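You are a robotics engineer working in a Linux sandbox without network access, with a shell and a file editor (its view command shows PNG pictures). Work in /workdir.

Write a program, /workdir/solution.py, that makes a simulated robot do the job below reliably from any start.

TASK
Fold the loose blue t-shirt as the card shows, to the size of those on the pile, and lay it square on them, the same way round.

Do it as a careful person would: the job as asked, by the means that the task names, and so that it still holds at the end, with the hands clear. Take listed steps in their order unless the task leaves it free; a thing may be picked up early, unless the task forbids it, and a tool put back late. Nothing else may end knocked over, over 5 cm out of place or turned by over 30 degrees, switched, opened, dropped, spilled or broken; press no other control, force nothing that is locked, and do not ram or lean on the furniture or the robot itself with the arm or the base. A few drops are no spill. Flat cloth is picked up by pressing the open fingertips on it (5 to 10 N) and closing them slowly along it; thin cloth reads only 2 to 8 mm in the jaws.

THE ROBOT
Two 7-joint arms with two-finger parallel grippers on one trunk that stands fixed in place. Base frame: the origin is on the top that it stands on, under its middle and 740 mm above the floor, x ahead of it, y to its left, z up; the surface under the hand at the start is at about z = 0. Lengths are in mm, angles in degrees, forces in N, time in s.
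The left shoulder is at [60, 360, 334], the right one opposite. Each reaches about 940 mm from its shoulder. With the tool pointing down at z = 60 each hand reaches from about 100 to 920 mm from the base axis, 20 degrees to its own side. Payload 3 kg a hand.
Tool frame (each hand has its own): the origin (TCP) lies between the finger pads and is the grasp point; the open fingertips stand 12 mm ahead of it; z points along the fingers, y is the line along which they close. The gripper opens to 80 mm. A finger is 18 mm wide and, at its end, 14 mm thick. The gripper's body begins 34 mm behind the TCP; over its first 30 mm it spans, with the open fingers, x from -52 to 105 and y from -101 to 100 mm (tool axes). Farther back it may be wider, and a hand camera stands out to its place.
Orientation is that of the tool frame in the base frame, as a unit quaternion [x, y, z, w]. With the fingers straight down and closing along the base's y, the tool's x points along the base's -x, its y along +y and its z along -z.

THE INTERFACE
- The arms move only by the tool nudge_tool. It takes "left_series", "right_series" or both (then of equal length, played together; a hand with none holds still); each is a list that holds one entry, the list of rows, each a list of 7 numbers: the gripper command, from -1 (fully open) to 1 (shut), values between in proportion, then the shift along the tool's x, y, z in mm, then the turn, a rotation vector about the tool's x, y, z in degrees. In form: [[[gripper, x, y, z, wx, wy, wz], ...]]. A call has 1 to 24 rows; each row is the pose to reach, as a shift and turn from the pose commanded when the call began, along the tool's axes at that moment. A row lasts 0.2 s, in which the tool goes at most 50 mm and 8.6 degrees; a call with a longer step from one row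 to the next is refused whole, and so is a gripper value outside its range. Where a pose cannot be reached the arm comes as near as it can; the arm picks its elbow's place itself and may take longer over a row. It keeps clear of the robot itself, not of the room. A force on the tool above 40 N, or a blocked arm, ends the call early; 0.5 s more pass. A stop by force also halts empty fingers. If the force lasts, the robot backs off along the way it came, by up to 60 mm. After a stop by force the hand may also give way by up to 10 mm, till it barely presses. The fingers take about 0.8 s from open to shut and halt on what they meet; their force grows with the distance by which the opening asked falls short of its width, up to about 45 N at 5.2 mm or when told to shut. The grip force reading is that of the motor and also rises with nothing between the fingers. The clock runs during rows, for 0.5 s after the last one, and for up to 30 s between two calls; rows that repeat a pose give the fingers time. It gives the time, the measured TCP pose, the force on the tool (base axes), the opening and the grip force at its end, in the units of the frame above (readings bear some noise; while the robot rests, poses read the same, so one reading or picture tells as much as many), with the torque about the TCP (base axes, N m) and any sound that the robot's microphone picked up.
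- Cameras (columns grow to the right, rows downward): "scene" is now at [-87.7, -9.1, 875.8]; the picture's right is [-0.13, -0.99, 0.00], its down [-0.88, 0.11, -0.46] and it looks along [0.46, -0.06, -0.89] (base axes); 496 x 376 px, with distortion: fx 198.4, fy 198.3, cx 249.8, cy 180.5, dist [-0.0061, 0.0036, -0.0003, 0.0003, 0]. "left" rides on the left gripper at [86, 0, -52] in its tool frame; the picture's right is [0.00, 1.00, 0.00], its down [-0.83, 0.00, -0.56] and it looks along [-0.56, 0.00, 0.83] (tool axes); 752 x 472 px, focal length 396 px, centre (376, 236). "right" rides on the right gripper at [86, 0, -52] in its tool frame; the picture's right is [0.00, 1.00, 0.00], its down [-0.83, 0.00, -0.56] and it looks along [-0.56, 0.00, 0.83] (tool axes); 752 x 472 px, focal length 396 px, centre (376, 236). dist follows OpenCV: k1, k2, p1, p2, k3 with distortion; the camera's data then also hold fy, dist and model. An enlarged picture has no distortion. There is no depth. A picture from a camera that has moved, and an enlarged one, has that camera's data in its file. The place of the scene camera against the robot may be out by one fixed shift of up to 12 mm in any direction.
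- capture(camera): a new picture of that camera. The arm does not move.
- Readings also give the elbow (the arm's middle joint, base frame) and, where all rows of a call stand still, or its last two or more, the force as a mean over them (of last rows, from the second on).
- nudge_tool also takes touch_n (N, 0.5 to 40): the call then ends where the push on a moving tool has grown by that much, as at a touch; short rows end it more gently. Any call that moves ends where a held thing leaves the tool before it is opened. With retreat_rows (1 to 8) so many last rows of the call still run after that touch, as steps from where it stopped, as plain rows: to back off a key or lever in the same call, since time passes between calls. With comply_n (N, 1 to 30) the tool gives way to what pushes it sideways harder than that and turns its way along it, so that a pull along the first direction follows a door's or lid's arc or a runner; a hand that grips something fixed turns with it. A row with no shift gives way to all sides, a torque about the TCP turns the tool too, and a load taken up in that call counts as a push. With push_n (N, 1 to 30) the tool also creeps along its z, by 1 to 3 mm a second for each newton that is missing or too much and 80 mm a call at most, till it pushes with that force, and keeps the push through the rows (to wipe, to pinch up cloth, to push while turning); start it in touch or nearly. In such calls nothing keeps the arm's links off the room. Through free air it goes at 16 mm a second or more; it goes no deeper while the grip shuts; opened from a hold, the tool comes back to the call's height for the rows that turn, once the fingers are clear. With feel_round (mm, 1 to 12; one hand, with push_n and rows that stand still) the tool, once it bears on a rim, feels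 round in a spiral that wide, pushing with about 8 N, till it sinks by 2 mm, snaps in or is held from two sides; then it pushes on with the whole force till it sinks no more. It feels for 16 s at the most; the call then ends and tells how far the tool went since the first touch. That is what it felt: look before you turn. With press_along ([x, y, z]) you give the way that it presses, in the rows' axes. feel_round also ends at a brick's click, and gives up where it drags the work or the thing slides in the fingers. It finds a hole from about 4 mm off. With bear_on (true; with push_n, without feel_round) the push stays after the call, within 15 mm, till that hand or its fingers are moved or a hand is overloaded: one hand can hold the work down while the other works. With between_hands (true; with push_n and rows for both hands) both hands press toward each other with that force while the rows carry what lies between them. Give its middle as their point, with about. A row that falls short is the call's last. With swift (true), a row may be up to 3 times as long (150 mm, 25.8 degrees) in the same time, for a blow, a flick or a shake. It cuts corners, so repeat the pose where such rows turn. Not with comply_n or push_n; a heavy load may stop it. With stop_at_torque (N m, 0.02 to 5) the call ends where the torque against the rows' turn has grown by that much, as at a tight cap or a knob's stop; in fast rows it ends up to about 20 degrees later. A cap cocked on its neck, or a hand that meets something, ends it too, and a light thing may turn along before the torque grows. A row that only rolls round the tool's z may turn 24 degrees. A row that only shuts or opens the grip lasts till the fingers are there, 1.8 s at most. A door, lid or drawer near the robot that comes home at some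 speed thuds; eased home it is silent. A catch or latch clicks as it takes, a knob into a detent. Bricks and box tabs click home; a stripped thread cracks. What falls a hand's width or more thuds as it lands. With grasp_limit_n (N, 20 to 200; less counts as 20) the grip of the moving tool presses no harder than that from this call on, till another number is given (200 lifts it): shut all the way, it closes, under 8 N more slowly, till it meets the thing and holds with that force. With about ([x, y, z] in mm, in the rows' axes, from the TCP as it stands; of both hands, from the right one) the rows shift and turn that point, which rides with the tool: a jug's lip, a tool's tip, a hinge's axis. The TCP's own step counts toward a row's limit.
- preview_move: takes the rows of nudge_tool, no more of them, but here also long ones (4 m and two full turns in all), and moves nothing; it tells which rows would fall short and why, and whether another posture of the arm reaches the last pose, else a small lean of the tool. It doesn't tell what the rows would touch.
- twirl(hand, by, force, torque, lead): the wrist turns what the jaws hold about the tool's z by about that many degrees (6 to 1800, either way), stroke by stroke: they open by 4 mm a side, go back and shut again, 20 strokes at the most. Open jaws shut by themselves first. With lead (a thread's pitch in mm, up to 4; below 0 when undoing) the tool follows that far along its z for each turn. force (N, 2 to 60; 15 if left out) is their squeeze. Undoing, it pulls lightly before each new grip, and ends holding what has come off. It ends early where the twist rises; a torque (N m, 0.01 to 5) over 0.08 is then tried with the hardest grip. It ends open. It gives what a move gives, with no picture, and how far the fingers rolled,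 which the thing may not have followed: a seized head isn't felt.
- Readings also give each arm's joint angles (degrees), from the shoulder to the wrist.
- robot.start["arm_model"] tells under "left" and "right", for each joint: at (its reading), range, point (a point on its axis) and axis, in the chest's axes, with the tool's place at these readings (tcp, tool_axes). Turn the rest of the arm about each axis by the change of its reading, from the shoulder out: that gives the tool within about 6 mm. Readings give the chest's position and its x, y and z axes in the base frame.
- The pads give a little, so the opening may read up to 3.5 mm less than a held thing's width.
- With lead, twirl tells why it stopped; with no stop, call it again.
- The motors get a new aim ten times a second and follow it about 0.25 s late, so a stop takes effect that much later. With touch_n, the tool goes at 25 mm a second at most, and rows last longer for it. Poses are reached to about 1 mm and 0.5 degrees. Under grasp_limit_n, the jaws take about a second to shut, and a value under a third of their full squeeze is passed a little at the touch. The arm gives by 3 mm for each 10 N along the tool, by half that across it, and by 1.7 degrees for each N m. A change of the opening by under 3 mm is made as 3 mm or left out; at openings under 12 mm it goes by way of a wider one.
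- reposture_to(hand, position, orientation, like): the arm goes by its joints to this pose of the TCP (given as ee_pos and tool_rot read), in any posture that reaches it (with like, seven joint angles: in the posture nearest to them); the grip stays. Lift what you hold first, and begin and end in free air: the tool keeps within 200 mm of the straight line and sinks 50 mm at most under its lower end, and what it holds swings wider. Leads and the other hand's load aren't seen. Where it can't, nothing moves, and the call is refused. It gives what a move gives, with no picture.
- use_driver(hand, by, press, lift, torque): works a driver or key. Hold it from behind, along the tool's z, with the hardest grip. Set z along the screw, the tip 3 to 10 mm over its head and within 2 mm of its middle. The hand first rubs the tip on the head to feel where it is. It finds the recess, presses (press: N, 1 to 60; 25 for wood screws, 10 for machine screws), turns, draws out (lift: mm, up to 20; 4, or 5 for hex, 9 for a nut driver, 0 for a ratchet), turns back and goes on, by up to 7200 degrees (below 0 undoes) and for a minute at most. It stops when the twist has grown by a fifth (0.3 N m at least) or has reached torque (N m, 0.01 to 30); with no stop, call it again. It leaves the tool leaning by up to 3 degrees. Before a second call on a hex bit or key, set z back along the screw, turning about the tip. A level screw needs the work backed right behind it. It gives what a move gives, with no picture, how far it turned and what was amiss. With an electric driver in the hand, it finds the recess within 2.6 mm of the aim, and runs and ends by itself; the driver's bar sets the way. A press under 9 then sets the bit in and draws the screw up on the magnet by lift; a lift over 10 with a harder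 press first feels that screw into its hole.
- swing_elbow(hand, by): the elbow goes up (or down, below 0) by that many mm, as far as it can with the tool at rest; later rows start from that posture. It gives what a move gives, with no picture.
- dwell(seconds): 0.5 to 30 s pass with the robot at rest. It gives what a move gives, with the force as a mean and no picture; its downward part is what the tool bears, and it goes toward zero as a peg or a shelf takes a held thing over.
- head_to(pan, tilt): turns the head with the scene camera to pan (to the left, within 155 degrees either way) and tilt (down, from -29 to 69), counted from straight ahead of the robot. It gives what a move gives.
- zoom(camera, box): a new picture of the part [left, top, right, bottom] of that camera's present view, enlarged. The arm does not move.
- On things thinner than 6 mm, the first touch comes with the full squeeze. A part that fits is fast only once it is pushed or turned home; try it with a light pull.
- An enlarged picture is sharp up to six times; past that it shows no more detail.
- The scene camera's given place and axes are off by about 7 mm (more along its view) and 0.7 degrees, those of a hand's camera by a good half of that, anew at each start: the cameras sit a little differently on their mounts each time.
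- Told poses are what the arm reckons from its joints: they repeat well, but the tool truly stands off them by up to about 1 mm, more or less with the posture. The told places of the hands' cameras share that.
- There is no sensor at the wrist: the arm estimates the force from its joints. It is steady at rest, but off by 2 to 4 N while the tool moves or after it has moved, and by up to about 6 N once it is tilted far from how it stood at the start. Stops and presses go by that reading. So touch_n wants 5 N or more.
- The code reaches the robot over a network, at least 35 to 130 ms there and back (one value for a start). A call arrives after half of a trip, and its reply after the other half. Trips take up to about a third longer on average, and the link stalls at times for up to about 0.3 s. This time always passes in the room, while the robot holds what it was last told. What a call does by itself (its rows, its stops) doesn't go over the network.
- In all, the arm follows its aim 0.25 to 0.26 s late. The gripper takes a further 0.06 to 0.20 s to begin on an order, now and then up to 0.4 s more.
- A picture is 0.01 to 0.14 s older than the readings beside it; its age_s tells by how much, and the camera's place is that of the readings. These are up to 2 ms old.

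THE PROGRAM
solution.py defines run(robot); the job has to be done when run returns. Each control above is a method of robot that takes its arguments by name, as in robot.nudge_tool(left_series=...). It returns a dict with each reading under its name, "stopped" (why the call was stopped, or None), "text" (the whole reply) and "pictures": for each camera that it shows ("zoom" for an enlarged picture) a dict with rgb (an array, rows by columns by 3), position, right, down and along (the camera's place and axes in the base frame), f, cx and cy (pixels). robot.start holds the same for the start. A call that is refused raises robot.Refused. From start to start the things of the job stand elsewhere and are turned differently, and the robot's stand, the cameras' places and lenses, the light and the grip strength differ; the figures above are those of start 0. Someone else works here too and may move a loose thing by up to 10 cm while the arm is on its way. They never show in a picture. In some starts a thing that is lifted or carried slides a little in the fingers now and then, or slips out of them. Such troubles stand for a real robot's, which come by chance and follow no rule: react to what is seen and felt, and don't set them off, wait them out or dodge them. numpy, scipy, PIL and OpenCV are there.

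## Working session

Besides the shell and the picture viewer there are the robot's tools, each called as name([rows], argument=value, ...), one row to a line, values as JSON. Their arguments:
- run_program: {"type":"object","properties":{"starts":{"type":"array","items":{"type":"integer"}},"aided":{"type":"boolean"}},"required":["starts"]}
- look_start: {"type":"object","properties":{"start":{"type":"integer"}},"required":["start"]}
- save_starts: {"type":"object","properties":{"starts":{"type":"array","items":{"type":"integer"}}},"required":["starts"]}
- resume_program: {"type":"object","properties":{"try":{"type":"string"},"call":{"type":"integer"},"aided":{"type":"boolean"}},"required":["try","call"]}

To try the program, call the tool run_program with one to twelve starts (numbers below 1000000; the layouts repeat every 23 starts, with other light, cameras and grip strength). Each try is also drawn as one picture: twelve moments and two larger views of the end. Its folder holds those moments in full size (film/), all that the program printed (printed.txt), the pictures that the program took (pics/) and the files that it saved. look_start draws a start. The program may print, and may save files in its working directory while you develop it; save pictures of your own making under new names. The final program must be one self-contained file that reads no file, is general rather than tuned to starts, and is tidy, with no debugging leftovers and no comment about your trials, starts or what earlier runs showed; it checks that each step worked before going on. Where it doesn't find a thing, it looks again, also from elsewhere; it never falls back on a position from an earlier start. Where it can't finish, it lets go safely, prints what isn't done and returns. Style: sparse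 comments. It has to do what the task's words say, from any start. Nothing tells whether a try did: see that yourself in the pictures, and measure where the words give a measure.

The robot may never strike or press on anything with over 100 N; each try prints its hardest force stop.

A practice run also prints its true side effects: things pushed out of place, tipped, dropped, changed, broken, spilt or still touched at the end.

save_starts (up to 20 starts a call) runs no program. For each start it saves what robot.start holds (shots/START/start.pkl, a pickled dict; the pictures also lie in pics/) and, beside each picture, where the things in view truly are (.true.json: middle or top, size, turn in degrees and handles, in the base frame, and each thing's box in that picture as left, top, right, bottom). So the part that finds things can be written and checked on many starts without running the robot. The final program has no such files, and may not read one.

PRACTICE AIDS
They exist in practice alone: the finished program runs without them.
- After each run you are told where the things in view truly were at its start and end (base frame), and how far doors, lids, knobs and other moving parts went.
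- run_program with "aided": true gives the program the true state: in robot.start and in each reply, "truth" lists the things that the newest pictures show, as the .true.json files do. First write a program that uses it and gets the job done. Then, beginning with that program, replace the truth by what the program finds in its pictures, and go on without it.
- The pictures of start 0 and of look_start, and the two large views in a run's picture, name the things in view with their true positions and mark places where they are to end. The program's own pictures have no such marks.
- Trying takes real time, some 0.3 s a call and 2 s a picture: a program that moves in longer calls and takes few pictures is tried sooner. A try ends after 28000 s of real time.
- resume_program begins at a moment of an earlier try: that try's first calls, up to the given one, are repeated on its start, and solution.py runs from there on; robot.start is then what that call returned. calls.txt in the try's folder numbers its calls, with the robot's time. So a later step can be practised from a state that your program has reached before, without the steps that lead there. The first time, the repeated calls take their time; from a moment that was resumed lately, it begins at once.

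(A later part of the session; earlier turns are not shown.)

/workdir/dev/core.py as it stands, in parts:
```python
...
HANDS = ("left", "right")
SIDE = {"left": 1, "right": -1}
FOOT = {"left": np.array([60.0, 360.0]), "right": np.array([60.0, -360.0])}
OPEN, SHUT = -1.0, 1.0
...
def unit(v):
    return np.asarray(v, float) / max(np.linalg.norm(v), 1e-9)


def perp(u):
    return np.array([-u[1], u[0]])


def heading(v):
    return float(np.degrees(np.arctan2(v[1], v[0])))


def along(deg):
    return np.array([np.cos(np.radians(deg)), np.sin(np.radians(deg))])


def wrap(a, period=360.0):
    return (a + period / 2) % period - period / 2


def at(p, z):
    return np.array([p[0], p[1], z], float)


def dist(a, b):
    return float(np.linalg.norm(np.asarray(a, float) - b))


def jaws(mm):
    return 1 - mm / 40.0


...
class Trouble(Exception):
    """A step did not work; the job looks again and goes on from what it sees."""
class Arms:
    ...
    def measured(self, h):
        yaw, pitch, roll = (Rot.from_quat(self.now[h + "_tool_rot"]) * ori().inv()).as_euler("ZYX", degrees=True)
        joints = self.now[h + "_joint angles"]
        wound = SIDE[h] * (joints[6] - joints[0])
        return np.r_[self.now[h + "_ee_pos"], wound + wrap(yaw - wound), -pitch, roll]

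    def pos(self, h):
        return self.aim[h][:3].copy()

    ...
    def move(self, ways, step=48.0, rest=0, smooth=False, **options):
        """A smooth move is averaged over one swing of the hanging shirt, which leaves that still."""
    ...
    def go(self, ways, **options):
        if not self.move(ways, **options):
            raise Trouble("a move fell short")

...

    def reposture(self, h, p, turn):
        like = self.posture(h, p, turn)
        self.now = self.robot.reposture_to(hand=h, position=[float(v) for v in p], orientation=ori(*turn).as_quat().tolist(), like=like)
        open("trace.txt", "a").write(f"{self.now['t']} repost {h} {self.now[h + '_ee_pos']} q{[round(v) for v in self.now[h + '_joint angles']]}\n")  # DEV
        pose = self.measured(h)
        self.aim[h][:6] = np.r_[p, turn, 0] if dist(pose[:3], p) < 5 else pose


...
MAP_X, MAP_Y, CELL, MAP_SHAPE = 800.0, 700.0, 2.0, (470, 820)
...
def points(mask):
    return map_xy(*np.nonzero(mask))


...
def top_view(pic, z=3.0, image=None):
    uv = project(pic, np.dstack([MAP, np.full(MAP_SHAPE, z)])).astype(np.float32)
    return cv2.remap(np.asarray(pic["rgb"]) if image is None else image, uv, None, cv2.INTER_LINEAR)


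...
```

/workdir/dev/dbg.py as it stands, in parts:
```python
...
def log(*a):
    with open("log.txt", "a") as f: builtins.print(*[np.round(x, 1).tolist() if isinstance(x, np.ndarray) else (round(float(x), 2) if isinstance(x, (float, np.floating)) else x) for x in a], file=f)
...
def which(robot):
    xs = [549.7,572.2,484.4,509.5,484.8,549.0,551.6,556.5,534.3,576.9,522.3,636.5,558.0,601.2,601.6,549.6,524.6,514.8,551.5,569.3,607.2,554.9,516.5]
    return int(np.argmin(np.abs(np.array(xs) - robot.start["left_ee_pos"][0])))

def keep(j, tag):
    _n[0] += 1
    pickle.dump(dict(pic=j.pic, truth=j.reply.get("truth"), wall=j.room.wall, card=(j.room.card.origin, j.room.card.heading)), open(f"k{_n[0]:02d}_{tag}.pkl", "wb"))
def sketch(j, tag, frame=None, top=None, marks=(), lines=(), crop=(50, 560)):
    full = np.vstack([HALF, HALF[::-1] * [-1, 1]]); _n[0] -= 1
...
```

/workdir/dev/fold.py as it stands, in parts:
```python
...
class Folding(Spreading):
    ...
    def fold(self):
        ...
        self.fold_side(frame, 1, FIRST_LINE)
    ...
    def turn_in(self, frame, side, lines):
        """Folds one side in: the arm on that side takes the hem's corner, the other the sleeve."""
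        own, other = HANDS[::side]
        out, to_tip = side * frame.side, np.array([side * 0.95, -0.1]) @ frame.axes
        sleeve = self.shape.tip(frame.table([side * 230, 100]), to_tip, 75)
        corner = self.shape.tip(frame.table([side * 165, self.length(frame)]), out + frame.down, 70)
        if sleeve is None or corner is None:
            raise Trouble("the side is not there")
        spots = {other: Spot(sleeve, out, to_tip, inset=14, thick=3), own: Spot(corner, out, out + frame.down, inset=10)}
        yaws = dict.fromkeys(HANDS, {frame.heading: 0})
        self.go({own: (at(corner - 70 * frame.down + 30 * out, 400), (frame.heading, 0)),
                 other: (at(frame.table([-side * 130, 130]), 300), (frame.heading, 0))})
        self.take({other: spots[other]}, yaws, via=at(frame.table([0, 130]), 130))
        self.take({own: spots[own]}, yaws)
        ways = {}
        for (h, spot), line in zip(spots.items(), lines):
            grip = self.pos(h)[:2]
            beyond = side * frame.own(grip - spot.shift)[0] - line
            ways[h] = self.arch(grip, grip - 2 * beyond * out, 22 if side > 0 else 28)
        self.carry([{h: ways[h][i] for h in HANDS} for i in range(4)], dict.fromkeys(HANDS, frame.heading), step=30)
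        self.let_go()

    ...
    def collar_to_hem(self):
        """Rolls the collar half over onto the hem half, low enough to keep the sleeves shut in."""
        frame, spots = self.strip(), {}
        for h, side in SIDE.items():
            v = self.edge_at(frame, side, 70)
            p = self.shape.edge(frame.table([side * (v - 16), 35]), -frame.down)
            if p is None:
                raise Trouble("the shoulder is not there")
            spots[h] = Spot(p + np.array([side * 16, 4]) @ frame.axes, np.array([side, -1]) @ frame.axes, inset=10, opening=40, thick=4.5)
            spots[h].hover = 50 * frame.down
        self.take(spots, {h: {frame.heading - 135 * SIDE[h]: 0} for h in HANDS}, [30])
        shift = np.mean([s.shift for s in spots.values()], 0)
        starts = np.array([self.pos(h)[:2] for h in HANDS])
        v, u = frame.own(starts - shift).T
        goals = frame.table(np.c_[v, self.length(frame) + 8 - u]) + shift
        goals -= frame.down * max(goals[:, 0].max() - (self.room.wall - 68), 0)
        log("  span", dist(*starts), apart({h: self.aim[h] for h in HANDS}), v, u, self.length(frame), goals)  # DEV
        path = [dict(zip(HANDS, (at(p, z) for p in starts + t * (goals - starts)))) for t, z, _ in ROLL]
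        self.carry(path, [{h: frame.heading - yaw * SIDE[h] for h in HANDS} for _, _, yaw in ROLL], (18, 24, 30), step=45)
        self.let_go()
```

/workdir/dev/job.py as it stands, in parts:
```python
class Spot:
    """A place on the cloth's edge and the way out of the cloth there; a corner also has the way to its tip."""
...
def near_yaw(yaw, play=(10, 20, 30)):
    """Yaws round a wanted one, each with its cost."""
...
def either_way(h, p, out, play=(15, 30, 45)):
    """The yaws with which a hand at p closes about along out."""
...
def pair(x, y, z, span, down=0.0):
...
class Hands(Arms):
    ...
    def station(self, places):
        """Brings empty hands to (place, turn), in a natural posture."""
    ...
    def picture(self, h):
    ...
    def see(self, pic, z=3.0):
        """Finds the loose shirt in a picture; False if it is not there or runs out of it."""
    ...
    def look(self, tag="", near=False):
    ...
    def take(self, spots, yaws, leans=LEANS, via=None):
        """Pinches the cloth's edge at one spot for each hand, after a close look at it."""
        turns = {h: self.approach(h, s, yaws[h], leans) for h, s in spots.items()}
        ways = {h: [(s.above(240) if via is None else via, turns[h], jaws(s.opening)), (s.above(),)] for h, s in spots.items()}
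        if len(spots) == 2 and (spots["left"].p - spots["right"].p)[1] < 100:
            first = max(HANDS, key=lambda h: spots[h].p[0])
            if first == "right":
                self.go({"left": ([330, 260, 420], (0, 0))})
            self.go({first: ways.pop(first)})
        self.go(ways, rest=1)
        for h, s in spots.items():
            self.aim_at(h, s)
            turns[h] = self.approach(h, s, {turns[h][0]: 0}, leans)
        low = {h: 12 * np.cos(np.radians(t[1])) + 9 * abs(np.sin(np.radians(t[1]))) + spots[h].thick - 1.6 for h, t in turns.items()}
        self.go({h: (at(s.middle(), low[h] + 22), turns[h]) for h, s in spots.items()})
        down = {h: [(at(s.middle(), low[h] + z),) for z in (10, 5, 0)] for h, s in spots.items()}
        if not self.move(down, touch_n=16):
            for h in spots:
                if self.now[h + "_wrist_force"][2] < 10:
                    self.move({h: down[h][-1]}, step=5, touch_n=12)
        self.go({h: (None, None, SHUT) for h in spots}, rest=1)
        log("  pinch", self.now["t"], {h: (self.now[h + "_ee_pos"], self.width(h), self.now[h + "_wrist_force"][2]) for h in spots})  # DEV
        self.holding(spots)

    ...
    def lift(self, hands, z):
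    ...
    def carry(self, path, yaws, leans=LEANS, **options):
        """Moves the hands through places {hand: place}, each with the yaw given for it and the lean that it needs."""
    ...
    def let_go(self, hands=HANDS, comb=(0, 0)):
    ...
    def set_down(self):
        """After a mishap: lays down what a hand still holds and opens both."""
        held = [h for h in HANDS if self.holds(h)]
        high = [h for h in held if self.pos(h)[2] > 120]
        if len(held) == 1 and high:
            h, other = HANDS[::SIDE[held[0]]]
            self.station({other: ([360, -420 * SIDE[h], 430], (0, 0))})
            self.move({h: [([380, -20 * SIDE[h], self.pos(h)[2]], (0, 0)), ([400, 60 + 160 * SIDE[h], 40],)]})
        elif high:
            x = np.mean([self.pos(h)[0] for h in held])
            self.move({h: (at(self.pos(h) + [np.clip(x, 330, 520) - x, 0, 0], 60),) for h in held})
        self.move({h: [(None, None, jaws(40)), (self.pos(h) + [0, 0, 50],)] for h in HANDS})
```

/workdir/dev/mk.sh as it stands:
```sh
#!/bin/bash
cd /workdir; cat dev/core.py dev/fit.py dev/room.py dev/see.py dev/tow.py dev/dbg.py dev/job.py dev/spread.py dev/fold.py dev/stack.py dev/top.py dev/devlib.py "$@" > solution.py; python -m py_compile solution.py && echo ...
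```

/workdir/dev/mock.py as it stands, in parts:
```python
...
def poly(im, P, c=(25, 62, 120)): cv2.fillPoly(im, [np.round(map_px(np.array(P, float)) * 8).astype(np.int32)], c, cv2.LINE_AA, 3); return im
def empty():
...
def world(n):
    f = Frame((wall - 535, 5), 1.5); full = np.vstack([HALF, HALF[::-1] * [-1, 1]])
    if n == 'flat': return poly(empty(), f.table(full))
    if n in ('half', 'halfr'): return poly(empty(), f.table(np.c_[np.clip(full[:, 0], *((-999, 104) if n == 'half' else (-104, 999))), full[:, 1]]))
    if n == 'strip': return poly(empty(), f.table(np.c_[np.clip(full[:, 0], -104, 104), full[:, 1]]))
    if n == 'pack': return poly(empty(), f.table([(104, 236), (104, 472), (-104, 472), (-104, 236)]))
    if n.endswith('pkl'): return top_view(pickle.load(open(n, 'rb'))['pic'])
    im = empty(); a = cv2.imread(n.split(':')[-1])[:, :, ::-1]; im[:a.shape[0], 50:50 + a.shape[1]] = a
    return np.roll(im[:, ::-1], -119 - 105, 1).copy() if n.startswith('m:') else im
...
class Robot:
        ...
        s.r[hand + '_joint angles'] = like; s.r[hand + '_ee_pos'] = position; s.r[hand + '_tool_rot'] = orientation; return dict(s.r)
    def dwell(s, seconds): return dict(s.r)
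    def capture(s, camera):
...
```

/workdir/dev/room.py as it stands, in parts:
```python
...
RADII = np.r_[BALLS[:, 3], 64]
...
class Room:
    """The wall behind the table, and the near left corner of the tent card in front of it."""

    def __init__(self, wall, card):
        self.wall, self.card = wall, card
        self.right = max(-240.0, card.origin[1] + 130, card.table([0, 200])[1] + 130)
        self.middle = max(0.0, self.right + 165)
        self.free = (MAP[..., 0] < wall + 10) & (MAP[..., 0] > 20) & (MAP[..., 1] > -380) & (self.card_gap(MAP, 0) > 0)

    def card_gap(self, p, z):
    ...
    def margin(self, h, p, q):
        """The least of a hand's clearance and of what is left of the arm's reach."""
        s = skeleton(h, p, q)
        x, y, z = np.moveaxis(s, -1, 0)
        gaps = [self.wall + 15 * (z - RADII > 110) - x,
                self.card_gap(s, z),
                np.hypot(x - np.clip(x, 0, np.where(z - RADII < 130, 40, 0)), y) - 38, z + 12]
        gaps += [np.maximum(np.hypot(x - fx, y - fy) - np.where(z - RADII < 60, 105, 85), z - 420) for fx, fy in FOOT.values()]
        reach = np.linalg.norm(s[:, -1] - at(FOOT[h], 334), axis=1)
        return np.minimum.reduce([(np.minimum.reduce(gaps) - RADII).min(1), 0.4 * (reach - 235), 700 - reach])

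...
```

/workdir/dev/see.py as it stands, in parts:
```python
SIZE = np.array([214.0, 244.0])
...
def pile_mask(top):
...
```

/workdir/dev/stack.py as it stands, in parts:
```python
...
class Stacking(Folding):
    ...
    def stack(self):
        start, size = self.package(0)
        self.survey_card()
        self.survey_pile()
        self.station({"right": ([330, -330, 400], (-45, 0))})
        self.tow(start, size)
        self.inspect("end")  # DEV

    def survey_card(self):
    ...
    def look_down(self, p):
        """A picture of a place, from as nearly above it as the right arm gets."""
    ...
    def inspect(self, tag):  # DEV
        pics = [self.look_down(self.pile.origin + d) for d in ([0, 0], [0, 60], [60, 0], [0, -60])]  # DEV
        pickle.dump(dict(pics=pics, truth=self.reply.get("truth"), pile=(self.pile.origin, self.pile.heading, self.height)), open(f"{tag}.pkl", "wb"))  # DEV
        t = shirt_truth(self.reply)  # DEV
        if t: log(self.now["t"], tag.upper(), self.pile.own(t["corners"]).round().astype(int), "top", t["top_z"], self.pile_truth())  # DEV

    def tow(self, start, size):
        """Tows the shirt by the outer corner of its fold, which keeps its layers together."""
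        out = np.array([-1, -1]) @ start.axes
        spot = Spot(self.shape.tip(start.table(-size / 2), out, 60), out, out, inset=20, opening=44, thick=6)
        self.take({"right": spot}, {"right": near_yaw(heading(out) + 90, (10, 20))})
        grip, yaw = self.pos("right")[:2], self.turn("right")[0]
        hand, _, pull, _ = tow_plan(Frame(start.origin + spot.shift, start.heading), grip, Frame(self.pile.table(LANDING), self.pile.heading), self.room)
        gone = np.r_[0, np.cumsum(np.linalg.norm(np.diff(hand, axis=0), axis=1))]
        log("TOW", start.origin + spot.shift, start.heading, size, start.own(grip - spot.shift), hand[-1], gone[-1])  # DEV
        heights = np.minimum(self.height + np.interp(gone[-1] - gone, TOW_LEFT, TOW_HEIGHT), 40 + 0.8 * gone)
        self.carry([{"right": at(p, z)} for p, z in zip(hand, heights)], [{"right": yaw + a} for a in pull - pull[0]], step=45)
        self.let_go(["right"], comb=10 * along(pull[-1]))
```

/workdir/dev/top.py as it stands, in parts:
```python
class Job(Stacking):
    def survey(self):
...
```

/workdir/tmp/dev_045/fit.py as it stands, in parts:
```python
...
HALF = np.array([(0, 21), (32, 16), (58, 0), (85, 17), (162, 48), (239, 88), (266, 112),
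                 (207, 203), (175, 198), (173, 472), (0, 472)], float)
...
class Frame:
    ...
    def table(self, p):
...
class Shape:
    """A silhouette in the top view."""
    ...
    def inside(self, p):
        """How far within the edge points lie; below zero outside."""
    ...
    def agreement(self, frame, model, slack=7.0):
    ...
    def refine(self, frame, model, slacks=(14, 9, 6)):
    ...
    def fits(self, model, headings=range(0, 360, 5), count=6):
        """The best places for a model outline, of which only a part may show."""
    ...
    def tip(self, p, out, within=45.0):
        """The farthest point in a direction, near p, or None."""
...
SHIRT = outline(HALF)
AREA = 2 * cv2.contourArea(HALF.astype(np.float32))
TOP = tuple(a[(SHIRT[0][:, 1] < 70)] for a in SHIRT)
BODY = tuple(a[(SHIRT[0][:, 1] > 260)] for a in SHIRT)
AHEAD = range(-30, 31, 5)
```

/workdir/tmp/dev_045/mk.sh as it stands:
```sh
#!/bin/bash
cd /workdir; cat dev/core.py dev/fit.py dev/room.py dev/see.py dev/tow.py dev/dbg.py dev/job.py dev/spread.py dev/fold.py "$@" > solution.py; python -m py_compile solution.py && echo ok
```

```bash
cd /workdir; cat > dev/spread.py <<'E'


# The hanging shirt first meets the table this far ahead of the robot.
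NEAREST = 100.0


class Spreading(Hands):
    """Step 1 of the card: the shirt ends flat and face down, with its hem by the wall."""

    def spread(self):
        sides, last = itertools.cycle((90, 180, 135, 225, 45, 180, 270)), None
        for turn in range(SPREAD_TRIES):
            self.look(f"s{turn}", near=self.shape is None)
            body, hem = self.hem()
            frame = body or self.shoulders()
            face_up = frame and self.print_shows(frame, 190 if body else 110)
            sleeves = frame and self.sleeve_tips(frame, face_up)
            ready = body and not face_up and abs(wrap(body.heading)) < 90
            log(self.now["t"], "STATE", turn, "area", self.shape.area / AREA, "up", face_up, "body", body and round(body.heading), "frame", frame and round(frame.heading), "sleeves", bool(sleeves))  # DEV
            sketch(self, f"s{turn}", body, None if body else frame, list(hem or ()) + list(sleeves or ())[:1])  # DEV
            if ready and self.lies_flat(body):
                return
            try:
                if ready and last != "hem":
                    last = "hem"
                    self.hang_by_hem(hem, body)
                elif sleeves and last != "sleeves" and abs(wrap(heading(sleeves[0] - sleeves[1]) - 90)) < 60:
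                    last = "sleeves"
                    self.hang_by_sleeves(sleeves)
                elif sleeves and last != "lead":
                    last = "lead"
                    self.open_out(sleeves[0], unit(sleeves[0] - sleeves[1]))
                else:
                    last = None
                    self.open_out(*self.corner(next(sides)))
            except (Trouble, self.robot.Refused) as trouble:
                log(self.now["t"], "TROUBLE", str(trouble)[:200])  # DEV
                self.set_down()
        raise Trouble("the shirt does not come to lie flat")

    def print_shows(self, frame, start):
        top = cv2.GaussianBlur(self.top.astype(np.float32), (0, 0), 0.7)
        red, inner = top[..., 0] / (top[..., 2] + 5), self.shape.depth > 12
        v, u = frame.own(points(inner & (red > np.median(red[inner]) + 0.2))).T
        return bool(((np.abs(v) < 80) & (u > start) & (u < 320)).sum() * CELL ** 2 > 400)

    def hem(self):
        """The place of the lower body, if it lies open, and the hem's corners on its sides +1 and -1."""
        found = [(0.0, None, None)]
        for body in self.shape.fits(BODY, AHEAD, 2) + self.shape.fits(BODY, np.add(AHEAD, 180), 2):
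            corners = [self.shape.tip(body.table(HALF[-2] * [s, 1]), np.array([s, 0.8]) @ body.axes, 70) for s in (1, -1)]
            off = np.abs(self.shape.inside(body.table(BODY[0])))
            wings = self.shape.inside(body.table([(s * 185, u) for s in (1, -1) for u in range(90, 200, 10)])).reshape(2, -1).max(1)
            log("  hem", body.heading, np.percentile(off, [50, 80, 100]), wings)  # DEV
            if all(c is not None for c in corners) and np.percentile(off, 80) < 20 and off.max() < 60 and wings.min() > -12:
                found.append((self.shape.agreement(body, BODY, 12).mean() + 0.01 * np.minimum(wings, 10).sum(), body, corners))
        return max(found, key=lambda f: f[0])[1:]

    def shoulders(self):
        """The place of collar and shoulders, if they lie open between the sleeves."""
        middle = np.abs(TOP[0][:, 0]) < 140
        frames = [self.shape.refine(f, TOP) for f in self.shape.fits(SHIRT) + self.shape.fits(TOP)]
        found = [(self.shape.agreement(f, TOP)[middle].mean(), f) for f in frames if self.sleeve_tips(f, False)]
        log("  shoulders", [round(float(f[0]), 2) for f in found])  # DEV
        return max([(0.7, None)] + found, key=lambda f: f[0])[1]

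    def sleeve_tips(self, frame, face_up):
        """Both sleeve tips, or None; with the first in the left hand, the shirt hangs facing the robot."""
        sides = (-1, 1) if face_up else (1, -1)
        tips = [self.shape.tip(frame.table([s * 245, 115]), s * frame.side, 85) for s in sides]
        return tips if all(t is not None for t in tips) and dist(*tips) > 400 and self.shape.area > 0.45 * AREA else None

    def lies_flat(self, body):
        top = self.shape.refine(self.shape.fits(SHIRT, AHEAD)[0], TOP)
        shoulders = np.abs(self.shape.inside(top.table(TOP[0][np.abs(TOP[0][:, 0]) < 110]))).max()
        hem = np.abs(self.shape.inside(body.table([(v, HALF[-1, 1]) for v in range(-110, 111, 20)]))).max()
        across, short = body.own(top.origin)
        log("  flat", shoulders, hem, across, short, wrap(top.heading - body.heading))  # DEV
        return (abs(wrap(body.heading)) < 14 and abs(wrap(top.heading - body.heading)) < 7 and self.shape.area > 0.85 * AREA
                and shoulders < 26 and hem < 14 and abs(across) < 35 and -35 < short < 20)

    def corner(self, toward):
        """A sharp corner that the left hand reaches, on one side of the cloth if there is one."""
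        def worth(corner):
            p, out, sharp = corner
            margin = self.room.turn("left", [at(p - 16 * out, 14)], either_way("left", p, out))[1]
            return 0.5 * sharp + unit(p - self.shape.points.mean(0)) @ along(toward) - 3 * (margin < 0)
        return max(self.shape.corners(), key=worth)[:2]

    def open_out(self, p, out):
        """Hangs the shirt by one corner, then by that and the one that hung lowest."""
        log("OPEN_OUT", p, out)  # DEV
        self.take({"left": Spot(p, out, out, inset=16, opening=44, thick=3.5)}, {"left": either_way("left", p, out)})
        foot, head = np.array([270, max(self.room.right, -110)]), np.array([self.room.wall - 190, 0.0])
        head[1] = foot[1] + np.sqrt(570 ** 2 - (head - foot)[0] ** 2)
        way = unit(head - foot)
        yaw = {"left": heading(way) - 90}
        self.go({"left": (at(self.pos("left") + [40 * (p[0] < 200), 0, 0], 150),)})
        self.carry([{"left": at(foot, 620)}], yaw, smooth=True)
        self.carry([{"left": at(foot + s * way, z)} for s, z in ((0, 545), (60, 515), (490, 100), (570, 30))], yaw)
        self.station({"right": (at(foot + [70, 0], 430), (0, -20))})
        self.see(self.picture("right"))
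        keep(self, "rope")  # DEV
        p = max((c[0] for c in self.shape.corners()), key=lambda c: dist(c, head))
        out = unit(p - head)
        sketch(self, "rope", marks=[p])  # DEV
        self.take({"right": Spot(p, out, out, thick=3)}, {"right": near_yaw(heading(out) + 90)})
        end = self.room.wall - 92
        start = max(end - 395, 255)
        self.lay_wide([(start, 420)], [(start, 365), (start + 50, 333), (end - 110, 130), (end, 24)])

    def hang_by_sleeves(self, tips):
        """Lays the shirt out toward the robot, which leaves its hem smooth by the wall."""
        log("SLEEVES", np.array(tips))  # DEV
        spots = {h: Spot(p, p - q, p - q, inset=14, opening=40, thick=3) for h, p, q in zip(HANDS, tips, tips[::-1])}
        self.take(spots, dict.fromkeys(HANDS, near_yaw(heading(tips[0] - tips[1]) - 90, (15, 30, 45))))
        start = self.room.wall - 105
        end = max(start - 345, 285)
        self.lay_wide([(start, 430)], [(start, 375), (start - 50, 340), (end + 80, 130), (end, 45)])

    def lay_wide(self, hang, lay):
        """Lifts two far corners and lays out what hangs between them; the ways are lists of (x, z)."""
        span = min(self.raise_pair(100) - 4, 500)
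        y = max(self.room.right + span / 2, 0)
        log("  span", span)  # DEV
        for way in ([(340, 430)] + hang, lay):
            self.carry([pair(x, y, z, span) for x, z in way], dict.fromkeys(HANDS, 0), smooth=True)
        self.let_go()

    def hang_by_hem(self, corners, body):
        """Lifts the shirt clear by its hem and draws it out along the table, clear of the card."""
        log("HEM", np.array(corners), VARIANT)  # DEV
        spots = {h: Spot(p, SIDE[h] * body.side, SIDE[h] * body.side + body.down) for h, p in zip(HANDS, corners)}
        self.take(spots, dict.fromkeys(HANDS, near_yaw(body.heading, (10, 20))))
        span, wall = self.raise_pair(70) + 6, self.room.wall
        slope = self.room.middle / (wall - 60 - NEAREST)
        down = float(np.degrees(np.arctan(slope)))
        end = wall - 60 - slope * span / 2
        early = max(end - NEAREST - 465, 0)
        ways = [[(end - 90, 250), (end - 60, 495)],
                [(end - 60, 495), (NEAREST, 495)] if VARIANT else [(end - 30, 455), (end - 250, 280), (NEAREST + 70, 300), (NEAREST, 495)],
                [(NEAREST, 462), (NEAREST + early + 55, 410), (end - 110, 130), (end, 24)]]
        log("  span", span)  # DEV
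        for way in ways:
            self.carry([pair(x, slope * (x - NEAREST), z, span, down) for x, z in way], dict.fromkeys(HANDS, down), smooth=True)
        self.let_go()

    def raise_pair(self, z):
        self.lift(HANDS, z)
        return dist(*map(self.pos, HANDS))
E
python - <<'E'
import re
def sub(f,a,b):
    s=open(f).read(); assert a in s,(f,a); open(f,'w').write(s.replace(a,b))
sub('dev/room.py','gaps = [self.wall + 15 * (z - RADII > 110) - x,','gaps = [self.wall + np.where(z - RADII > 110, 15, -16 * (y > 230)) - x,')
sub('dev/room.py','"""The wall behind the table, and','"""The wall behind the table, with sockets on its left, and')
sub('dev/core.py','''    def reposture(self, h, p, turn):''','''    def upright(self, hands):
        """Raises an elbow that has sunk toward the other arm."""
        for h in hands:
            if self.now[h + "_joint angles"][2] < -15:
                before = self.now[h + "_joint angles"], self.now[h + "_elbow"]  # DEV
                self.now = self.robot.swing_elbow(hand=h, by=150)
                log("  swing", h, *[np.round(v).astype(int) for v in (*before, self.now[h + "_joint angles"], self.now[h + "_elbow"])], self.measured(h) - self.aim[h][:6])  # DEV

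    def reposture(self, h, p, turn):''')
sub('dev/job.py','''        self.go(ways, rest=1)
        for h, s in spots.items():''','''        self.go(ways, rest=1)
        self.upright(spots)
        for h, s in spots.items():''')
sub('dev/job.py','''        self.move({h: [(None, None, jaws(40)), (self.pos(h) + [0, 0, 50],)] for h in HANDS})''','''        self.move({h: [(None, None, jaws(40)), (self.pos(h) + [0, 0, 50 * (self.pos(h)[2] < 200)],)] for h in HANDS})''')
sub('dev/fold.py','''        self.take({other: spots[other]}, yaws, via''','''        self.upright(HANDS)
        self.take({other: spots[other]}, yaws, via''')
sub('dev/fold.py','''frame.table([side * (v - 16), 35]), -frame.down)''','''frame.table([side * (v - 16), 35]), -frame.down, 60)''')
sub('dev/stack.py','''        self.inspect("end")  # DEV
''','''        self.inspect("tow")  # DEV
        self.square_up()

    def overhang(self):
        """The side over which the shirt juts most: the way out of it, how far, and where along it."""
        shape = Shape(pile_mask(top_view(self.look_down(self.pile.origin), self.height + 5)))
        own, found = self.pile.own(shape.points), []
        for out in np.array([(1, 0), (-1, 0), (0, 1), (0, -1)]):
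            over, place = own @ out - np.abs(out) @ SIZE / 2, own @ perp(out)
            most = np.sort(over)[-12]
            found.append((out, most, np.clip(place[over > most - 6].mean(), -55, 55)))
        log("  over", [round(float(f[1])) for f in found])  # DEV
        return max(found, key=lambda f: f[1])

    def square_up(self):
        for n in range(2):
            out, over, place = self.overhang()
            if over < 9:
                return
            edge, way = self.pile.table(out * SIZE / 2 + place * perp(out)), out @ self.pile.axes
            path = [at(edge + d * way, self.height + z) for d, z in ((over + 25, 90), (over + 25, -8), (over + 5, -8), (11, 10), (5, 16), (25, 30), (25, 110))]
            mid = heading(edge - FOOT["right"]) + 30
            turn, margin = self.room.turn("right", path, {mid + wrap(heading(way) + s - mid): 0 for s in (0, 180)})
            log("PUSH", out, over, place, edge, np.array(turn), margin)  # DEV
            if margin < -8:
                return
            self.go({"right": [(at(path[0], 330), turn, OPEN), (path[0],)]})
            self.move({"right": [(p,) for p in path[1:5]]}, step=12, touch_n=12)
            log("  pushed", self.now["right_ee_pos"], path[4], self.now["right_wrist_force"])  # DEV
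            self.go({"right": [(p,) for p in path[5:]]})
            self.inspect(f"push{n}")  # DEV
''')
sub('dev/stack.py','''        heights = np.minimum(''','''        pickle.dump(dict(hand=hand, pull=pull, start=(start.origin + spot.shift, start.heading), size=size, pile=(self.pile.origin, self.pile.heading, self.height), card=(self.room.card.origin, self.room.card.heading)), open("plan.pkl", "wb"))  # DEV
        heights = np.minimum(''')
sub('dev/stack.py','''for d in ([0, 0], [0, 60], [60, 0], [0, -60])]  # DEV''','''for d in ([0, 0], [0, 60], [60, 0])]  # DEV''')
sub('dev/stack.py','''tag.upper(),''','''"END", tag,''')
sub('dev/mock.py','''    def dwell(s, seconds)''','''    def swing_elbow(s, hand, by): return dict(s.r)
    def dwell(s, seconds)''')
sub('dev/mock.py','''    if n == 'strip':''','''    if n == 'T2': return poly(empty(), f.table(np.c_[full[:, 0], np.maximum(full[:, 1], 112)]))
    if n == 'strip':''')
E
cat > dev/main.py <<'E'


SPREAD_TRIES = 8
def run(robot):
    global VARIANT
    VARIANT = which(robot) in (0, 9, 15, 7, 11, 16, 1, 2, 3, 4)
    job = Job(robot)
    job.survey()
    try: job.spread(); log("FLAT"); job.fold(); job.stack()
    except Trouble as t: log("GAVE UP", t)
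    except Exception:
        import traceback; log("CRASH", traceback.format_exc()[-900:])
E
dev/mk.sh dev/main.py; for k in 0 11 12; do python dev/mock.py $k runs/052_start$k/k03_s1.pkl runs/052_start9/k03_s1.pkl T2 flat half strip pack; grep -vE "^  (hem|fine|pinch|take)|truth" tmp/mock/log.txt | cut -c1-170; done
```

```text
ok
room 674.0 [416.4, -339.7] -10.3
  shoulders []
5.0 STATE 0 area 0.2 up None body None frame None sleeves False
OPEN_OUT [186.0, 14.0] [0.1, 1.0]
  span 500
  shoulders [0.84, 0.11, 0.17, 0.84, 0.58]
49.4 STATE 1 area 0.74 up False body None frame 319 sleeves True
SLEEVES [[572.7, 290.9], [227.8, -106.9]]
  swing right [9, -15, -20, 130, 0, 65, 30] [-62, -279, 626] [9, -15, -20, 130, 0, 65, 30] [-62, -279, 626] [-0.0, -0.0, 0.0, -0.0, 0.0, 0.0]
  span 493.77
  shoulders [0.73, 0.03, 0.72, 0.72]
71.2 STATE 2 area 0.7 up False body None frame 318 sleeves True
OPEN_OUT [582.8, 318.9] [0.7, 0.8]
  span 500
111.0 STATE 3 area 0.78 up False body 2 frame 2 sleeves True
  flat 63.94 1.53 -3.3 51.13 0.16
HEM [[606.9, 184.3], [615.7, -157.9]] True
  swing right [9, -15, -20, 130, 0, 65, -13] [-62, -279, 626] [9, -15, -20, 130, 0, 65, -13] [-62, -279, 626] [-0.0, -0.0, 0.0, 0.0, -0.0, 0.0]
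  span 323.09
136.8 STATE 4 area 1.0 up False body 2 frame 2 sleeves True
  flat 2.16 1.37 0.71 0.26 0.05
FLAT
  swing right [9, -15, -20, 130, 0, 65, -13] [-62, -279, 626] [9, -15, -20, 130, 0, 65, -13] [-62, -279, 626] [-0.0, -0.0, 0.0, -0.0, -0.0, 0.0]
  swing right [9, -15, -20, 130, 0, 65, -13] [-62, -279, 626] [9, -15, -20, 130, 0, 65, -13] [-62, -279, 626] [-0.0, -0.0, 0.0, -0.0, -0.0, 0.0]
  edges [96.0, 104.0] [104.4, 105.3, 105.6, 105.5, 105.0, 104.3] [206.3, 263.4, 242.3, 174.8, 173.7, 172.3] 471.06
  swing right [9, -15, -20, 130, 0, 65, -13] [-62, -279, 626] [9, -15, -20, 130, 0, 65, -13] [-62, -279, 626] [0.0, -0.1, 0.0, -0.0, -0.0, 0.0]
  swing right [9, -15, -20, 130, 0, 65, -13] [-62, -279, 626] [9, -15, -20, 130, 0, 65, -13] [-62, -279, 626] [0.1, -0.1, 0.0, -0.0, -0.0, 0.0]
  edges [84.7, 93.7] [104.4, 105.3, 105.5, 105.5, 105.0, 104.3] [104.0, 103.3, 102.9, 103.2, 103.7, 104.1] 469.19
  swing right [9, -15, -20, 130, 0, 65, -148] [-62, -279, 626] [9, -15, -20, 130, 0, 65, -148] [-62, -279, 626] [-0.0, -0.1, 0.0, -0.0, -0.0, 0.0]
  span 188.92 66.99 [93.1, -95.7] [45.0, 38.2] 472.26 [[585.0, 114.7], [596.9, -73.8]]
  tight left [249.5, 105.7, 65.0] [-116.5, 30.0] -1.79
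  tight right [249.7, -83.2, 65.0] [119.5, 18.0] 3.17
PACK [209.8, 238.1] 1.0
room 674.0 [416.2, -341.7] -10.33
pile [23.5, -593.8] -1.07 60.0 []
  swing right [9, -15, -20, 130, 0, 65, 32] [-62, -279, 626] [9, -15, -20, 130, 0, 65, 32] [-62, -279, 626] [0.0, -0.1, 0.0, -0.0, -0.0, 0.0]
TOW [500.0, 14.3] 1.43 [209.8, 238.1] [-87.1, -102.2] [-70.5, -683.4] 866.8
  over [-6, -9, -6, -14]
room 730.0 [401.2, -216.3] -3.93
  shoulders []
5.4 STATE 0 area 0.2 up None body None frame None sleeves False
OPEN_OUT [134.0, 128.0] [-0.3, 1.0]
  span 500
  shoulders [0.8, 0.31, 0.16, 0.8]
45.0 STATE 1 area 0.63 up False body None frame 317 sleeves True
SLEEVES [[666.8, 430.9], [337.0, 37.5]]
  swing right [9, -15, -20, 130, 0, 65, 29] [-131, -320, 596] [9, -15, -20, 130, 0, 65, 29] [-131, -320, 596] [0.0, 0.0, 0.0, 0.0, -0.0, 0.0]
  span 484.01
  shoulders [0.73, 0.03, 0.44, 0.73]
68.2 STATE 2 area 0.71 up False body None frame 317 sleeves True
OPEN_OUT [587.8, 323.9] [0.7, 0.8]
  span 500
108.6 STATE 3 area 0.79 up False body 2 frame 2 sleeves True
  flat 60.79 1.49 24.29 51.99 -0.77
HEM [[658.9, 190.3], [668.1, -155.0]] True
  swing right [9, -15, -20, 130, 0, 65, -33] [-131, -320, 596] [9, -15, -20, 130, 0, 65, -33] [-131, -320, 596] [0.0, -0.0, 0.0, 0.0, -0.0, 0.0]
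  span 326.84
135.0 STATE 4 area 1.06 up False body 2 frame 2 sleeves True
  flat 3.23 1.64 0.14 -14.32 0.08
FLAT
  swing right [9, -15, -20, 130, 0, 65, -13] [-131, -320, 596] [9, -15, -20, 130, 0, 65, -13] [-131, -320, 596] [-0.0, 0.1, 0.0, 0.0, -0.0, 0.0]
  swing right [9, -15, -20, 130, 0, 65, -13] [-131, -320, 596] [9, -15, -20, 130, 0, 65, -13] [-131, -320, 596] [-0.0, 0.1, 0.0, 0.0, -0.0, 0.0]
  edges [96.0, 104.0] [109.6, 110.0, 108.9, 108.5, 109.8, 109.2] [269.1, 285.6, 247.2, 190.1, 188.7, 189.0] 471.43
  swing right [9, -15, -20, 130, 0, 65, -13] [-131, -320, 596] [9, -15, -20, 130, 0, 65, -13] [-131, -320, 596] [0.0, 0.1, 0.0, 0.0, -0.0, 0.0]
166.4 TROUBLE the cloth is out of reach
  edges [80.0, 88.8] [109.6, 110.0, 108.9, 108.5, 109.8, 109.2] [113.0, 114.1, 113.8, 114.1, 114.7, 113.4] 471.45
GAVE UP a side's fold did not come out neat
room 730.0 [401.2, -216.3] -3.93
  shoulders []
5.4 STATE 0 area 0.2 up None body None frame None sleeves False
OPEN_OUT [134.0, 128.0] [-0.3, 1.0]
  span 500
  shoulders [0.8, 0.31, 0.16, 0.8]
45.0 STATE 1 area 0.63 up False body None frame 317 sleeves True
SLEEVES [[666.8, 430.9], [337.0, 37.5]]
  swing right [9, -15, -20, 130, 0, 65, 29] [-131, -320, 596] [9, -15, -20, 130, 0, 65, 29] [-131, -320, 596] [0.0, 0.0, 0.0, 0.0, -0.0, 0.0]
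  span 484.01
  shoulders [0.73, 0.03, 0.44, 0.73]
68.2 STATE 2 area 0.71 up False body None frame 317 sleeves True
OPEN_OUT [587.8, 323.9] [0.7, 0.8]
  span 500
108.6 STATE 3 area 0.79 up False body 2 frame 2 sleeves True
  flat 60.79 1.49 24.29 51.99 -0.77
HEM [[658.9, 190.3], [668.1, -155.0]] True
  swing right [9, -15, -20, 130, 0, 65, -33] [-131, -320, 596] [9, -15, -20, 130, 0, 65, -33] [-131, -320, 596] [0.0, -0.0, 0.0, 0.0, -0.0, 0.0]
  span 326.84
135.0 STATE 4 area 1.06 up False body 2 frame 2 sleeves True
  flat 3.23 1.64 0.14 -14.32 0.08
FLAT
  swing right [9, -15, -20, 130, 0, 65, -13] [-131, -320, 596] [9, -15, -20, 130, 0, 65, -13] [-131, -320, 596] [-0.0, 0.1, 0.0, 0.0, -0.0, 0.0]
  swing right [9, -15, -20, 130, 0, 65, -13] [-131, -320, 596] [9, -15, -20, 130, 0, 65, -13] [-131, -320, 596] [-0.0, 0.1, 0.0, 0.0, -0.0, 0.0]
  edges [96.0, 104.0] [109.6, 110.0, 108.9, 108.5, 109.8, 109.2] [269.1, 285.6, 247.2, 190.1, 188.7, 189.0] 471.43
  swing right [9, -15, -20, 130, 0, 65, -13] [-131, -320, 596] [9, -15, -20, 130, 0, 65, -13] [-131, -320, 596] [0.0, 0.1, 0.0, 0.0, -0.0, 0.0]
166.4 TROUBLE the cloth is out of reach
  edges [80.0, 88.8] [109.6, 110.0, 108.9, 108.5, 109.8, 109.2] [113.0, 114.1, 113.8, 114.1, 114.7, 113.4] 471.45
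GAVE UP a side's fold did not come out neatTraceback (most recent call last):
  File "/workdir/dev/mock.py", line 5, in <module>
    K = int(sys.argv[1]); S = pickle.load(open(f'runs/041_start{K}/survey.pkl', 'rb')); START = pickle.load(open(f'shots/{K}/start.pkl', 'rb'))
                                          ~~~~^^^^^^^^^^^^^^^^^^^^^^^^^^^^^^^^^^^^^^^
FileNotFoundError: [Errno 2] No such file or directory: 'runs/041_start12/survey.pkl'
```

```bash
cd /workdir; sed -i 's/in (0, 9, 15, 7, 11, 16, 1, 2, 3, 4)/in (0, 9, 15, 7, 11, 16)/' dev/main.py; dev/mk.sh dev/main.py
```

```text
ok
```

run_program(starts=[23,26,29,30,32,34,35,37,38,39,41,45], aided=true)

```text
start 23: the program ran to its end; ended at 242 s after 140 calls; force stops 0; side effects: none; picture: runs/053_start23/film.png
truly, at the start (base frame, mm): blue t-shirt middle [185.0, -132.0, 26.0], its own corners (two of the hem, then the upper outer ends) [[127.0, -147.0, 6.0], [159.0, -104.0, 2.0], [190.0, -166.0, 1.0], [203.0, 13.0, 7.0]], the middle of its top edge [229.0, -99.0, 2.0], 21% lying open; folding card middle [467.0, -567.0, 133.0], turned -100.0 degrees
truly, at the end (base frame, mm): blue t-shirt middle [389.0, 1.0, 8.0], its own corners (two of the hem, then the upper outer ends) [[643.0, 36.0, 16.0], [637.0, -28.0, 20.0], [276.0, 41.0, 31.0], [245.0, 38.0, 16.0]], the middle of its top edge [170.0, 4.0, 2.0], 49% lying open; folding card middle [467.0, -567.0, 133.0], turned -100.0 degrees

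start 26: the program ran to its end; ended at 354 s after 181 calls; force stops 0; side effects: none; picture: runs/053_start26/film.png
truly, at the start (base frame, mm): blue t-shirt middle [170.0, -114.0, 26.0], its own corners (two of the hem, then the upper outer ends) [[118.0, -143.0, 6.0], [140.0, -94.0, 2.0], [184.0, -147.0, 1.0], [155.0, 31.0, 7.0]], the middle of its top edge [207.0, -72.0, 2.0], 20% lying open; folding card middle [517.0, -724.0, 133.0], turned -96.0 degrees; folded blue t-shirt middle [148.0, -587.0, 10.0], turned -104.0 degrees
truly, at the end (base frame, mm): blue t-shirt middle [385.0, 2.0, 11.0], its own corners (two of the hem, then the upper outer ends) [[624.0, 43.0, 9.0], [612.0, -21.0, 18.0], [315.0, 26.0, 23.0], [257.0, 50.0, 37.0]], the middle of its top edge [239.0, -1.0, 2.0], 44% lying open

start 29: the program ran to its end; ended at 351 s after 173 calls; force stops 0; side effects: none; picture: runs/053_start29/film.png
truly, at the start (base frame, mm): blue t-shirt middle [225.0, -174.0, 26.0], its own corners (two of the hem, then the upper outer ends) [[166.0, -184.0, 6.0], [202.0, -144.0, 2.0], [227.0, -209.0, 1.0], [255.0, -31.0, 7.0]], the middle of its top edge [272.0, -145.0, 2.0], 20% lying open; folding card middle [481.0, -546.0, 133.0], turned -95.0 degrees; folded blue t-shirt middle [186.0, -565.0, 52.0], turned -97.0 degrees; folded blue t-shirt middle [195.0, -572.0, 31.0], turned -96.0 degrees
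truly, at the end (base frame, mm): blue t-shirt middle [515.0, 59.0, 6.0], its own corners (two of the hem, then the upper outer ends) [[485.0, -31.0, 6.0], [644.0, -207.0, 4.0], [291.0, -69.0, 4.0], [636.0, 315.0, 14.0]], the middle of its top edge [380.0, 201.0, 2.0], 70% lying open; folding card middle [481.0, -546.0, 133.0], turned -95.0 degrees

start 30: the program ran to its end; ended at 237 s after 139 calls; force stops 0; side effects: none; picture: runs/053_start30/film.png
truly, at the start (base frame, mm): blue t-shirt middle [217.0, -97.0, 26.0], its own corners (two of the hem, then the upper outer ends) [[157.0, -95.0, 6.0], [201.0, -64.0, 2.0], [212.0, -132.0, 1.0], [277.0, 36.0, 7.0]], the middle of its top edge [269.0, -79.0, 2.0], 20% lying open; folding card middle [458.0, -596.0, 133.0], turned -72.0 degrees; folded blue t-shirt middle [102.0, -571.0, 52.0], turned -76.0 degrees; folded blue t-shirt middle [113.0, -565.0, 31.0], turned -75.0 degrees
truly, at the end (base frame, mm): blue t-shirt middle [100.0, -580.0, 76.0], its own corners (two of the hem, then the upper outer ends) [[229.0, -524.0, 65.0], [230.0, -608.0, 80.0], [55.0, -632.0, 71.0], [77.0, -533.0, 79.0]], the middle of its top edge [201.0, -565.0, 68.0], 26% lying open; folded blue t-shirt middle [102.0, -571.0, 52.0], turned -76.0 degrees

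start 32: the program ran to its end; ended at 322 s after 185 calls; force stops 1, the hardest at 40 N; side effects: none; picture: runs/053_start32/film.png
truly, at the start (base frame, mm): blue t-shirt middle [191.0, -107.0, 26.0], its own corners (two of the hem, then the upper outer ends) [[138.0, -133.0, 6.0], [161.0, -85.0, 2.0], [203.0, -139.0, 1.0], [181.0, 39.0, 7.0]], the middle of its top edge [229.0, -66.0, 2.0], 21% lying open; folding card middle [499.0, -550.0, 133.0], turned -104.0 degrees
truly, at the end (base frame, mm): blue t-shirt middle [25.0, -639.0, 74.0], its own corners (two of the hem, then the upper outer ends) [[175.0, -629.0, 64.0], [156.0, -682.0, 78.0], [18.0, -585.0, 70.0], [23.0, -697.0, 75.0]], the middle of its top edge [115.0, -666.0, 75.0], 27% lying open; folded blue t-shirt middle [32.0, -621.0, 52.0], turned -96.0 degrees

start 34: the program ran to its end; ended at 235 s after 140 calls; force stops 0; side effects: none; picture: runs/053_start34/film.png
truly, at the start (base frame, mm): blue t-shirt middle [181.0, -12.0, 26.0], its own corners (two of the hem, then the upper outer ends) [[133.0, -46.0, 6.0], [148.0, 5.0, 2.0], [198.0, -42.0, 1.0], [148.0, 130.0, 7.0]], the middle of its top edge [212.0, 34.0, 2.0], 20% lying open; folding card middle [478.0, -441.0, 133.0], turned -94.0 degrees; folded blue t-shirt middle [121.0, -580.0, 52.0], turned -103.0 degrees
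truly, at the end (base frame, mm): blue t-shirt middle [109.0, -580.0, 75.0], its own corners (two of the hem, then the upper outer ends) [[240.0, -582.0, 75.0], [228.0, -641.0, 73.0], [69.0, -642.0, 76.0], [98.0, -515.0, 72.0]], the middle of its top edge [210.0, -616.0, 69.0], 26% lying open; folded blue t-shirt middle [121.0, -580.0, 52.0], turned -103.0 degrees

start 35: the program ran to its end; ended at 300 s after 172 calls; force stops 0; side effects: none; picture: runs/053_start35/film.png
truly, at the start (base frame, mm): blue t-shirt middle [196.0, -117.0, 26.0], its own corners (two of the hem, then the upper outer ends) [[137.0, -122.0, 6.0], [176.0, -86.0, 2.0], [195.0, -152.0, 1.0], [239.0, 23.0, 7.0]], the middle of its top edge [246.0, -93.0, 2.0], 20% lying open; folding card middle [428.0, -698.0, 133.0], turned -110.0 degrees
truly, at the end (base frame, mm): blue t-shirt middle [53.0, -647.0, 75.0], its own corners (two of the hem, then the upper outer ends) [[190.0, -653.0, 73.0], [162.0, -701.0, 71.0], [52.0, -628.0, 70.0], [70.0, -585.0, 71.0]], the middle of its top edge [147.0, -678.0, 71.0], 27% lying open; folded blue t-shirt middle [52.0, -650.0, 52.0], turned -109.0 degrees

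start 37: the program ran to its end; ended at 180 s after 93 calls; force stops 0; side effects: none; picture: runs/053_start37/film.png
truly, at the start (base frame, mm): blue t-shirt middle [190.0, -53.0, 26.0], its own corners (two of the hem, then the upper outer ends) [[131.0, -60.0, 6.0], [169.0, -22.0, 2.0], [190.0, -88.0, 1.0], [230.0, 88.0, 7.0]], the middle of its top edge [239.0, -27.0, 2.0], 21% lying open; folding card middle [530.0, -482.0, 133.0], turned -78.0 degrees; folded blue t-shirt middle [185.0, -584.0, 52.0], turned -77.0 degrees
truly, at the end (base frame, mm): blue t-shirt middle [427.0, -9.0, 6.0], its own corners (two of the hem, then the upper outer ends) [[671.0, 66.0, 18.0], [683.0, -97.0, 13.0], [350.0, -173.0, 1.0], [325.0, 59.0, 15.0]], the middle of its top edge [206.0, 8.0, 2.0], 70% lying open; folding card middle [530.0, -482.0, 133.0], turned -78.0 degrees

start 38: the program ran to its end; ended at 317 s after 174 calls; force stops 0; side effects: none; picture: runs/053_start38/film.png
truly, at the start (base frame, mm): blue t-shirt middle [178.0, -97.0, 26.0], its own corners (two of the hem, then the upper outer ends) [[120.0, -112.0, 6.0], [152.0, -69.0, 2.0], [183.0, -131.0, 1.0], [195.0, 48.0, 7.0]], the middle of its top edge [222.0, -64.0, 2.0], 20% lying open; folding card middle [439.0, -700.0, 133.0], turned -107.0 degrees
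truly, at the end (base frame, mm): blue t-shirt middle [86.0, -633.0, 76.0], its own corners (two of the hem, then the upper outer ends) [[225.0, -582.0, 76.0], [229.0, -637.0, 79.0], [54.0, -664.0, 74.0], [11.0, -579.0, 78.0]], the middle of its top edge [185.0, -637.0, 80.0], 27% lying open; folded blue t-shirt middle [104.0, -620.0, 52.0], turned -81.0 degrees

start 39: the program ran to its end; ended at 237 s after 126 calls; force stops 0; side effects: none; picture: runs/053_start39/film.png
truly, at the start (base frame, mm): blue t-shirt middle [197.0, -96.0, 26.0], its own corners (two of the hem, then the upper outer ends) [[145.0, -126.0, 6.0], [165.0, -76.0, 2.0], [211.0, -128.0, 1.0], [176.0, 48.0, 7.0]], the middle of its top edge [231.0, -53.0, 2.0], 20% lying open; folding card middle [513.0, -591.0, 133.0], turned -95.0 degrees; folded blue t-shirt middle [110.0, -585.0, 52.0], turned -88.0 degrees
truly, at the end (base frame, mm): blue t-shirt middle [568.0, -10.0, 15.0], its own corners (two of the hem, then the upper outer ends) [[706.0, 30.0, 16.0], [697.0, -36.0, 19.0], [526.0, -68.0, 9.0], [520.0, 39.0, 9.0]], the middle of its top edge [672.0, -3.0, 14.0], 27% lying open

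start 41: the program ran to its end; ended at 241 s after 139 calls; force stops 0; side effects: none; picture: runs/053_start41/film.png
truly, at the start (base frame, mm): blue t-shirt middle [189.0, -113.0, 26.0], its own corners (two of the hem, then the upper outer ends) [[137.0, -143.0, 6.0], [157.0, -93.0, 2.0], [203.0, -145.0, 1.0], [169.0, 31.0, 7.0]], the middle of its top edge [224.0, -70.0, 2.0], 20% lying open; folding card middle [524.0, -536.0, 133.0], turned -99.0 degrees; folded blue t-shirt middle [69.0, -578.0, 10.0], turned -87.0 degrees
truly, at the end (base frame, mm): blue t-shirt middle [381.0, -3.0, 8.0], its own corners (two of the hem, then the upper outer ends) [[633.0, 36.0, 16.0], [629.0, -19.0, 24.0], [261.0, 42.0, 28.0], [244.0, 31.0, 11.0]], the middle of its top edge [164.0, -7.0, 2.0], 48% lying open; folding card middle [524.0, -536.0, 133.0], turned -99.0 degrees

start 45: the program ran to its end; ended at 289 s after 169 calls; force stops 0; side effects: none; picture: runs/053_start45/film.png
truly, at the start (base frame, mm): blue t-shirt middle [166.0, -121.0, 26.0], its own corners (two of the hem, then the upper outer ends) [[106.0, -120.0, 6.0], [149.0, -88.0, 2.0], [162.0, -156.0, 1.0], [223.0, 13.0, 7.0]], the middle of its top edge [218.0, -102.0, 2.0], 20% lying open; folded blue t-shirt middle [258.0, -662.0, 52.0], turned -81.0 degrees; folded blue t-shirt middle [270.0, -656.0, 31.0], turned -80.0 degrees; folded blue t-shirt middle [264.0, -652.0, 10.0], turned -82.0 degrees; folding card middle [612.0, -715.0, 133.0], turned -91.0 degrees
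truly, at the end (base frame, mm): blue t-shirt middle [257.0, -677.0, 75.0], its own corners (two of the hem, then the upper outer ends) [[386.0, -627.0, 64.0], [395.0, -708.0, 68.0], [217.0, -751.0, 77.0], [205.0, -617.0, 82.0]], the middle of its top edge [356.0, -684.0, 68.0], 27% lying open; folded blue t-shirt middle [258.0, -662.0, 52.0], turned -81.0 degrees
```

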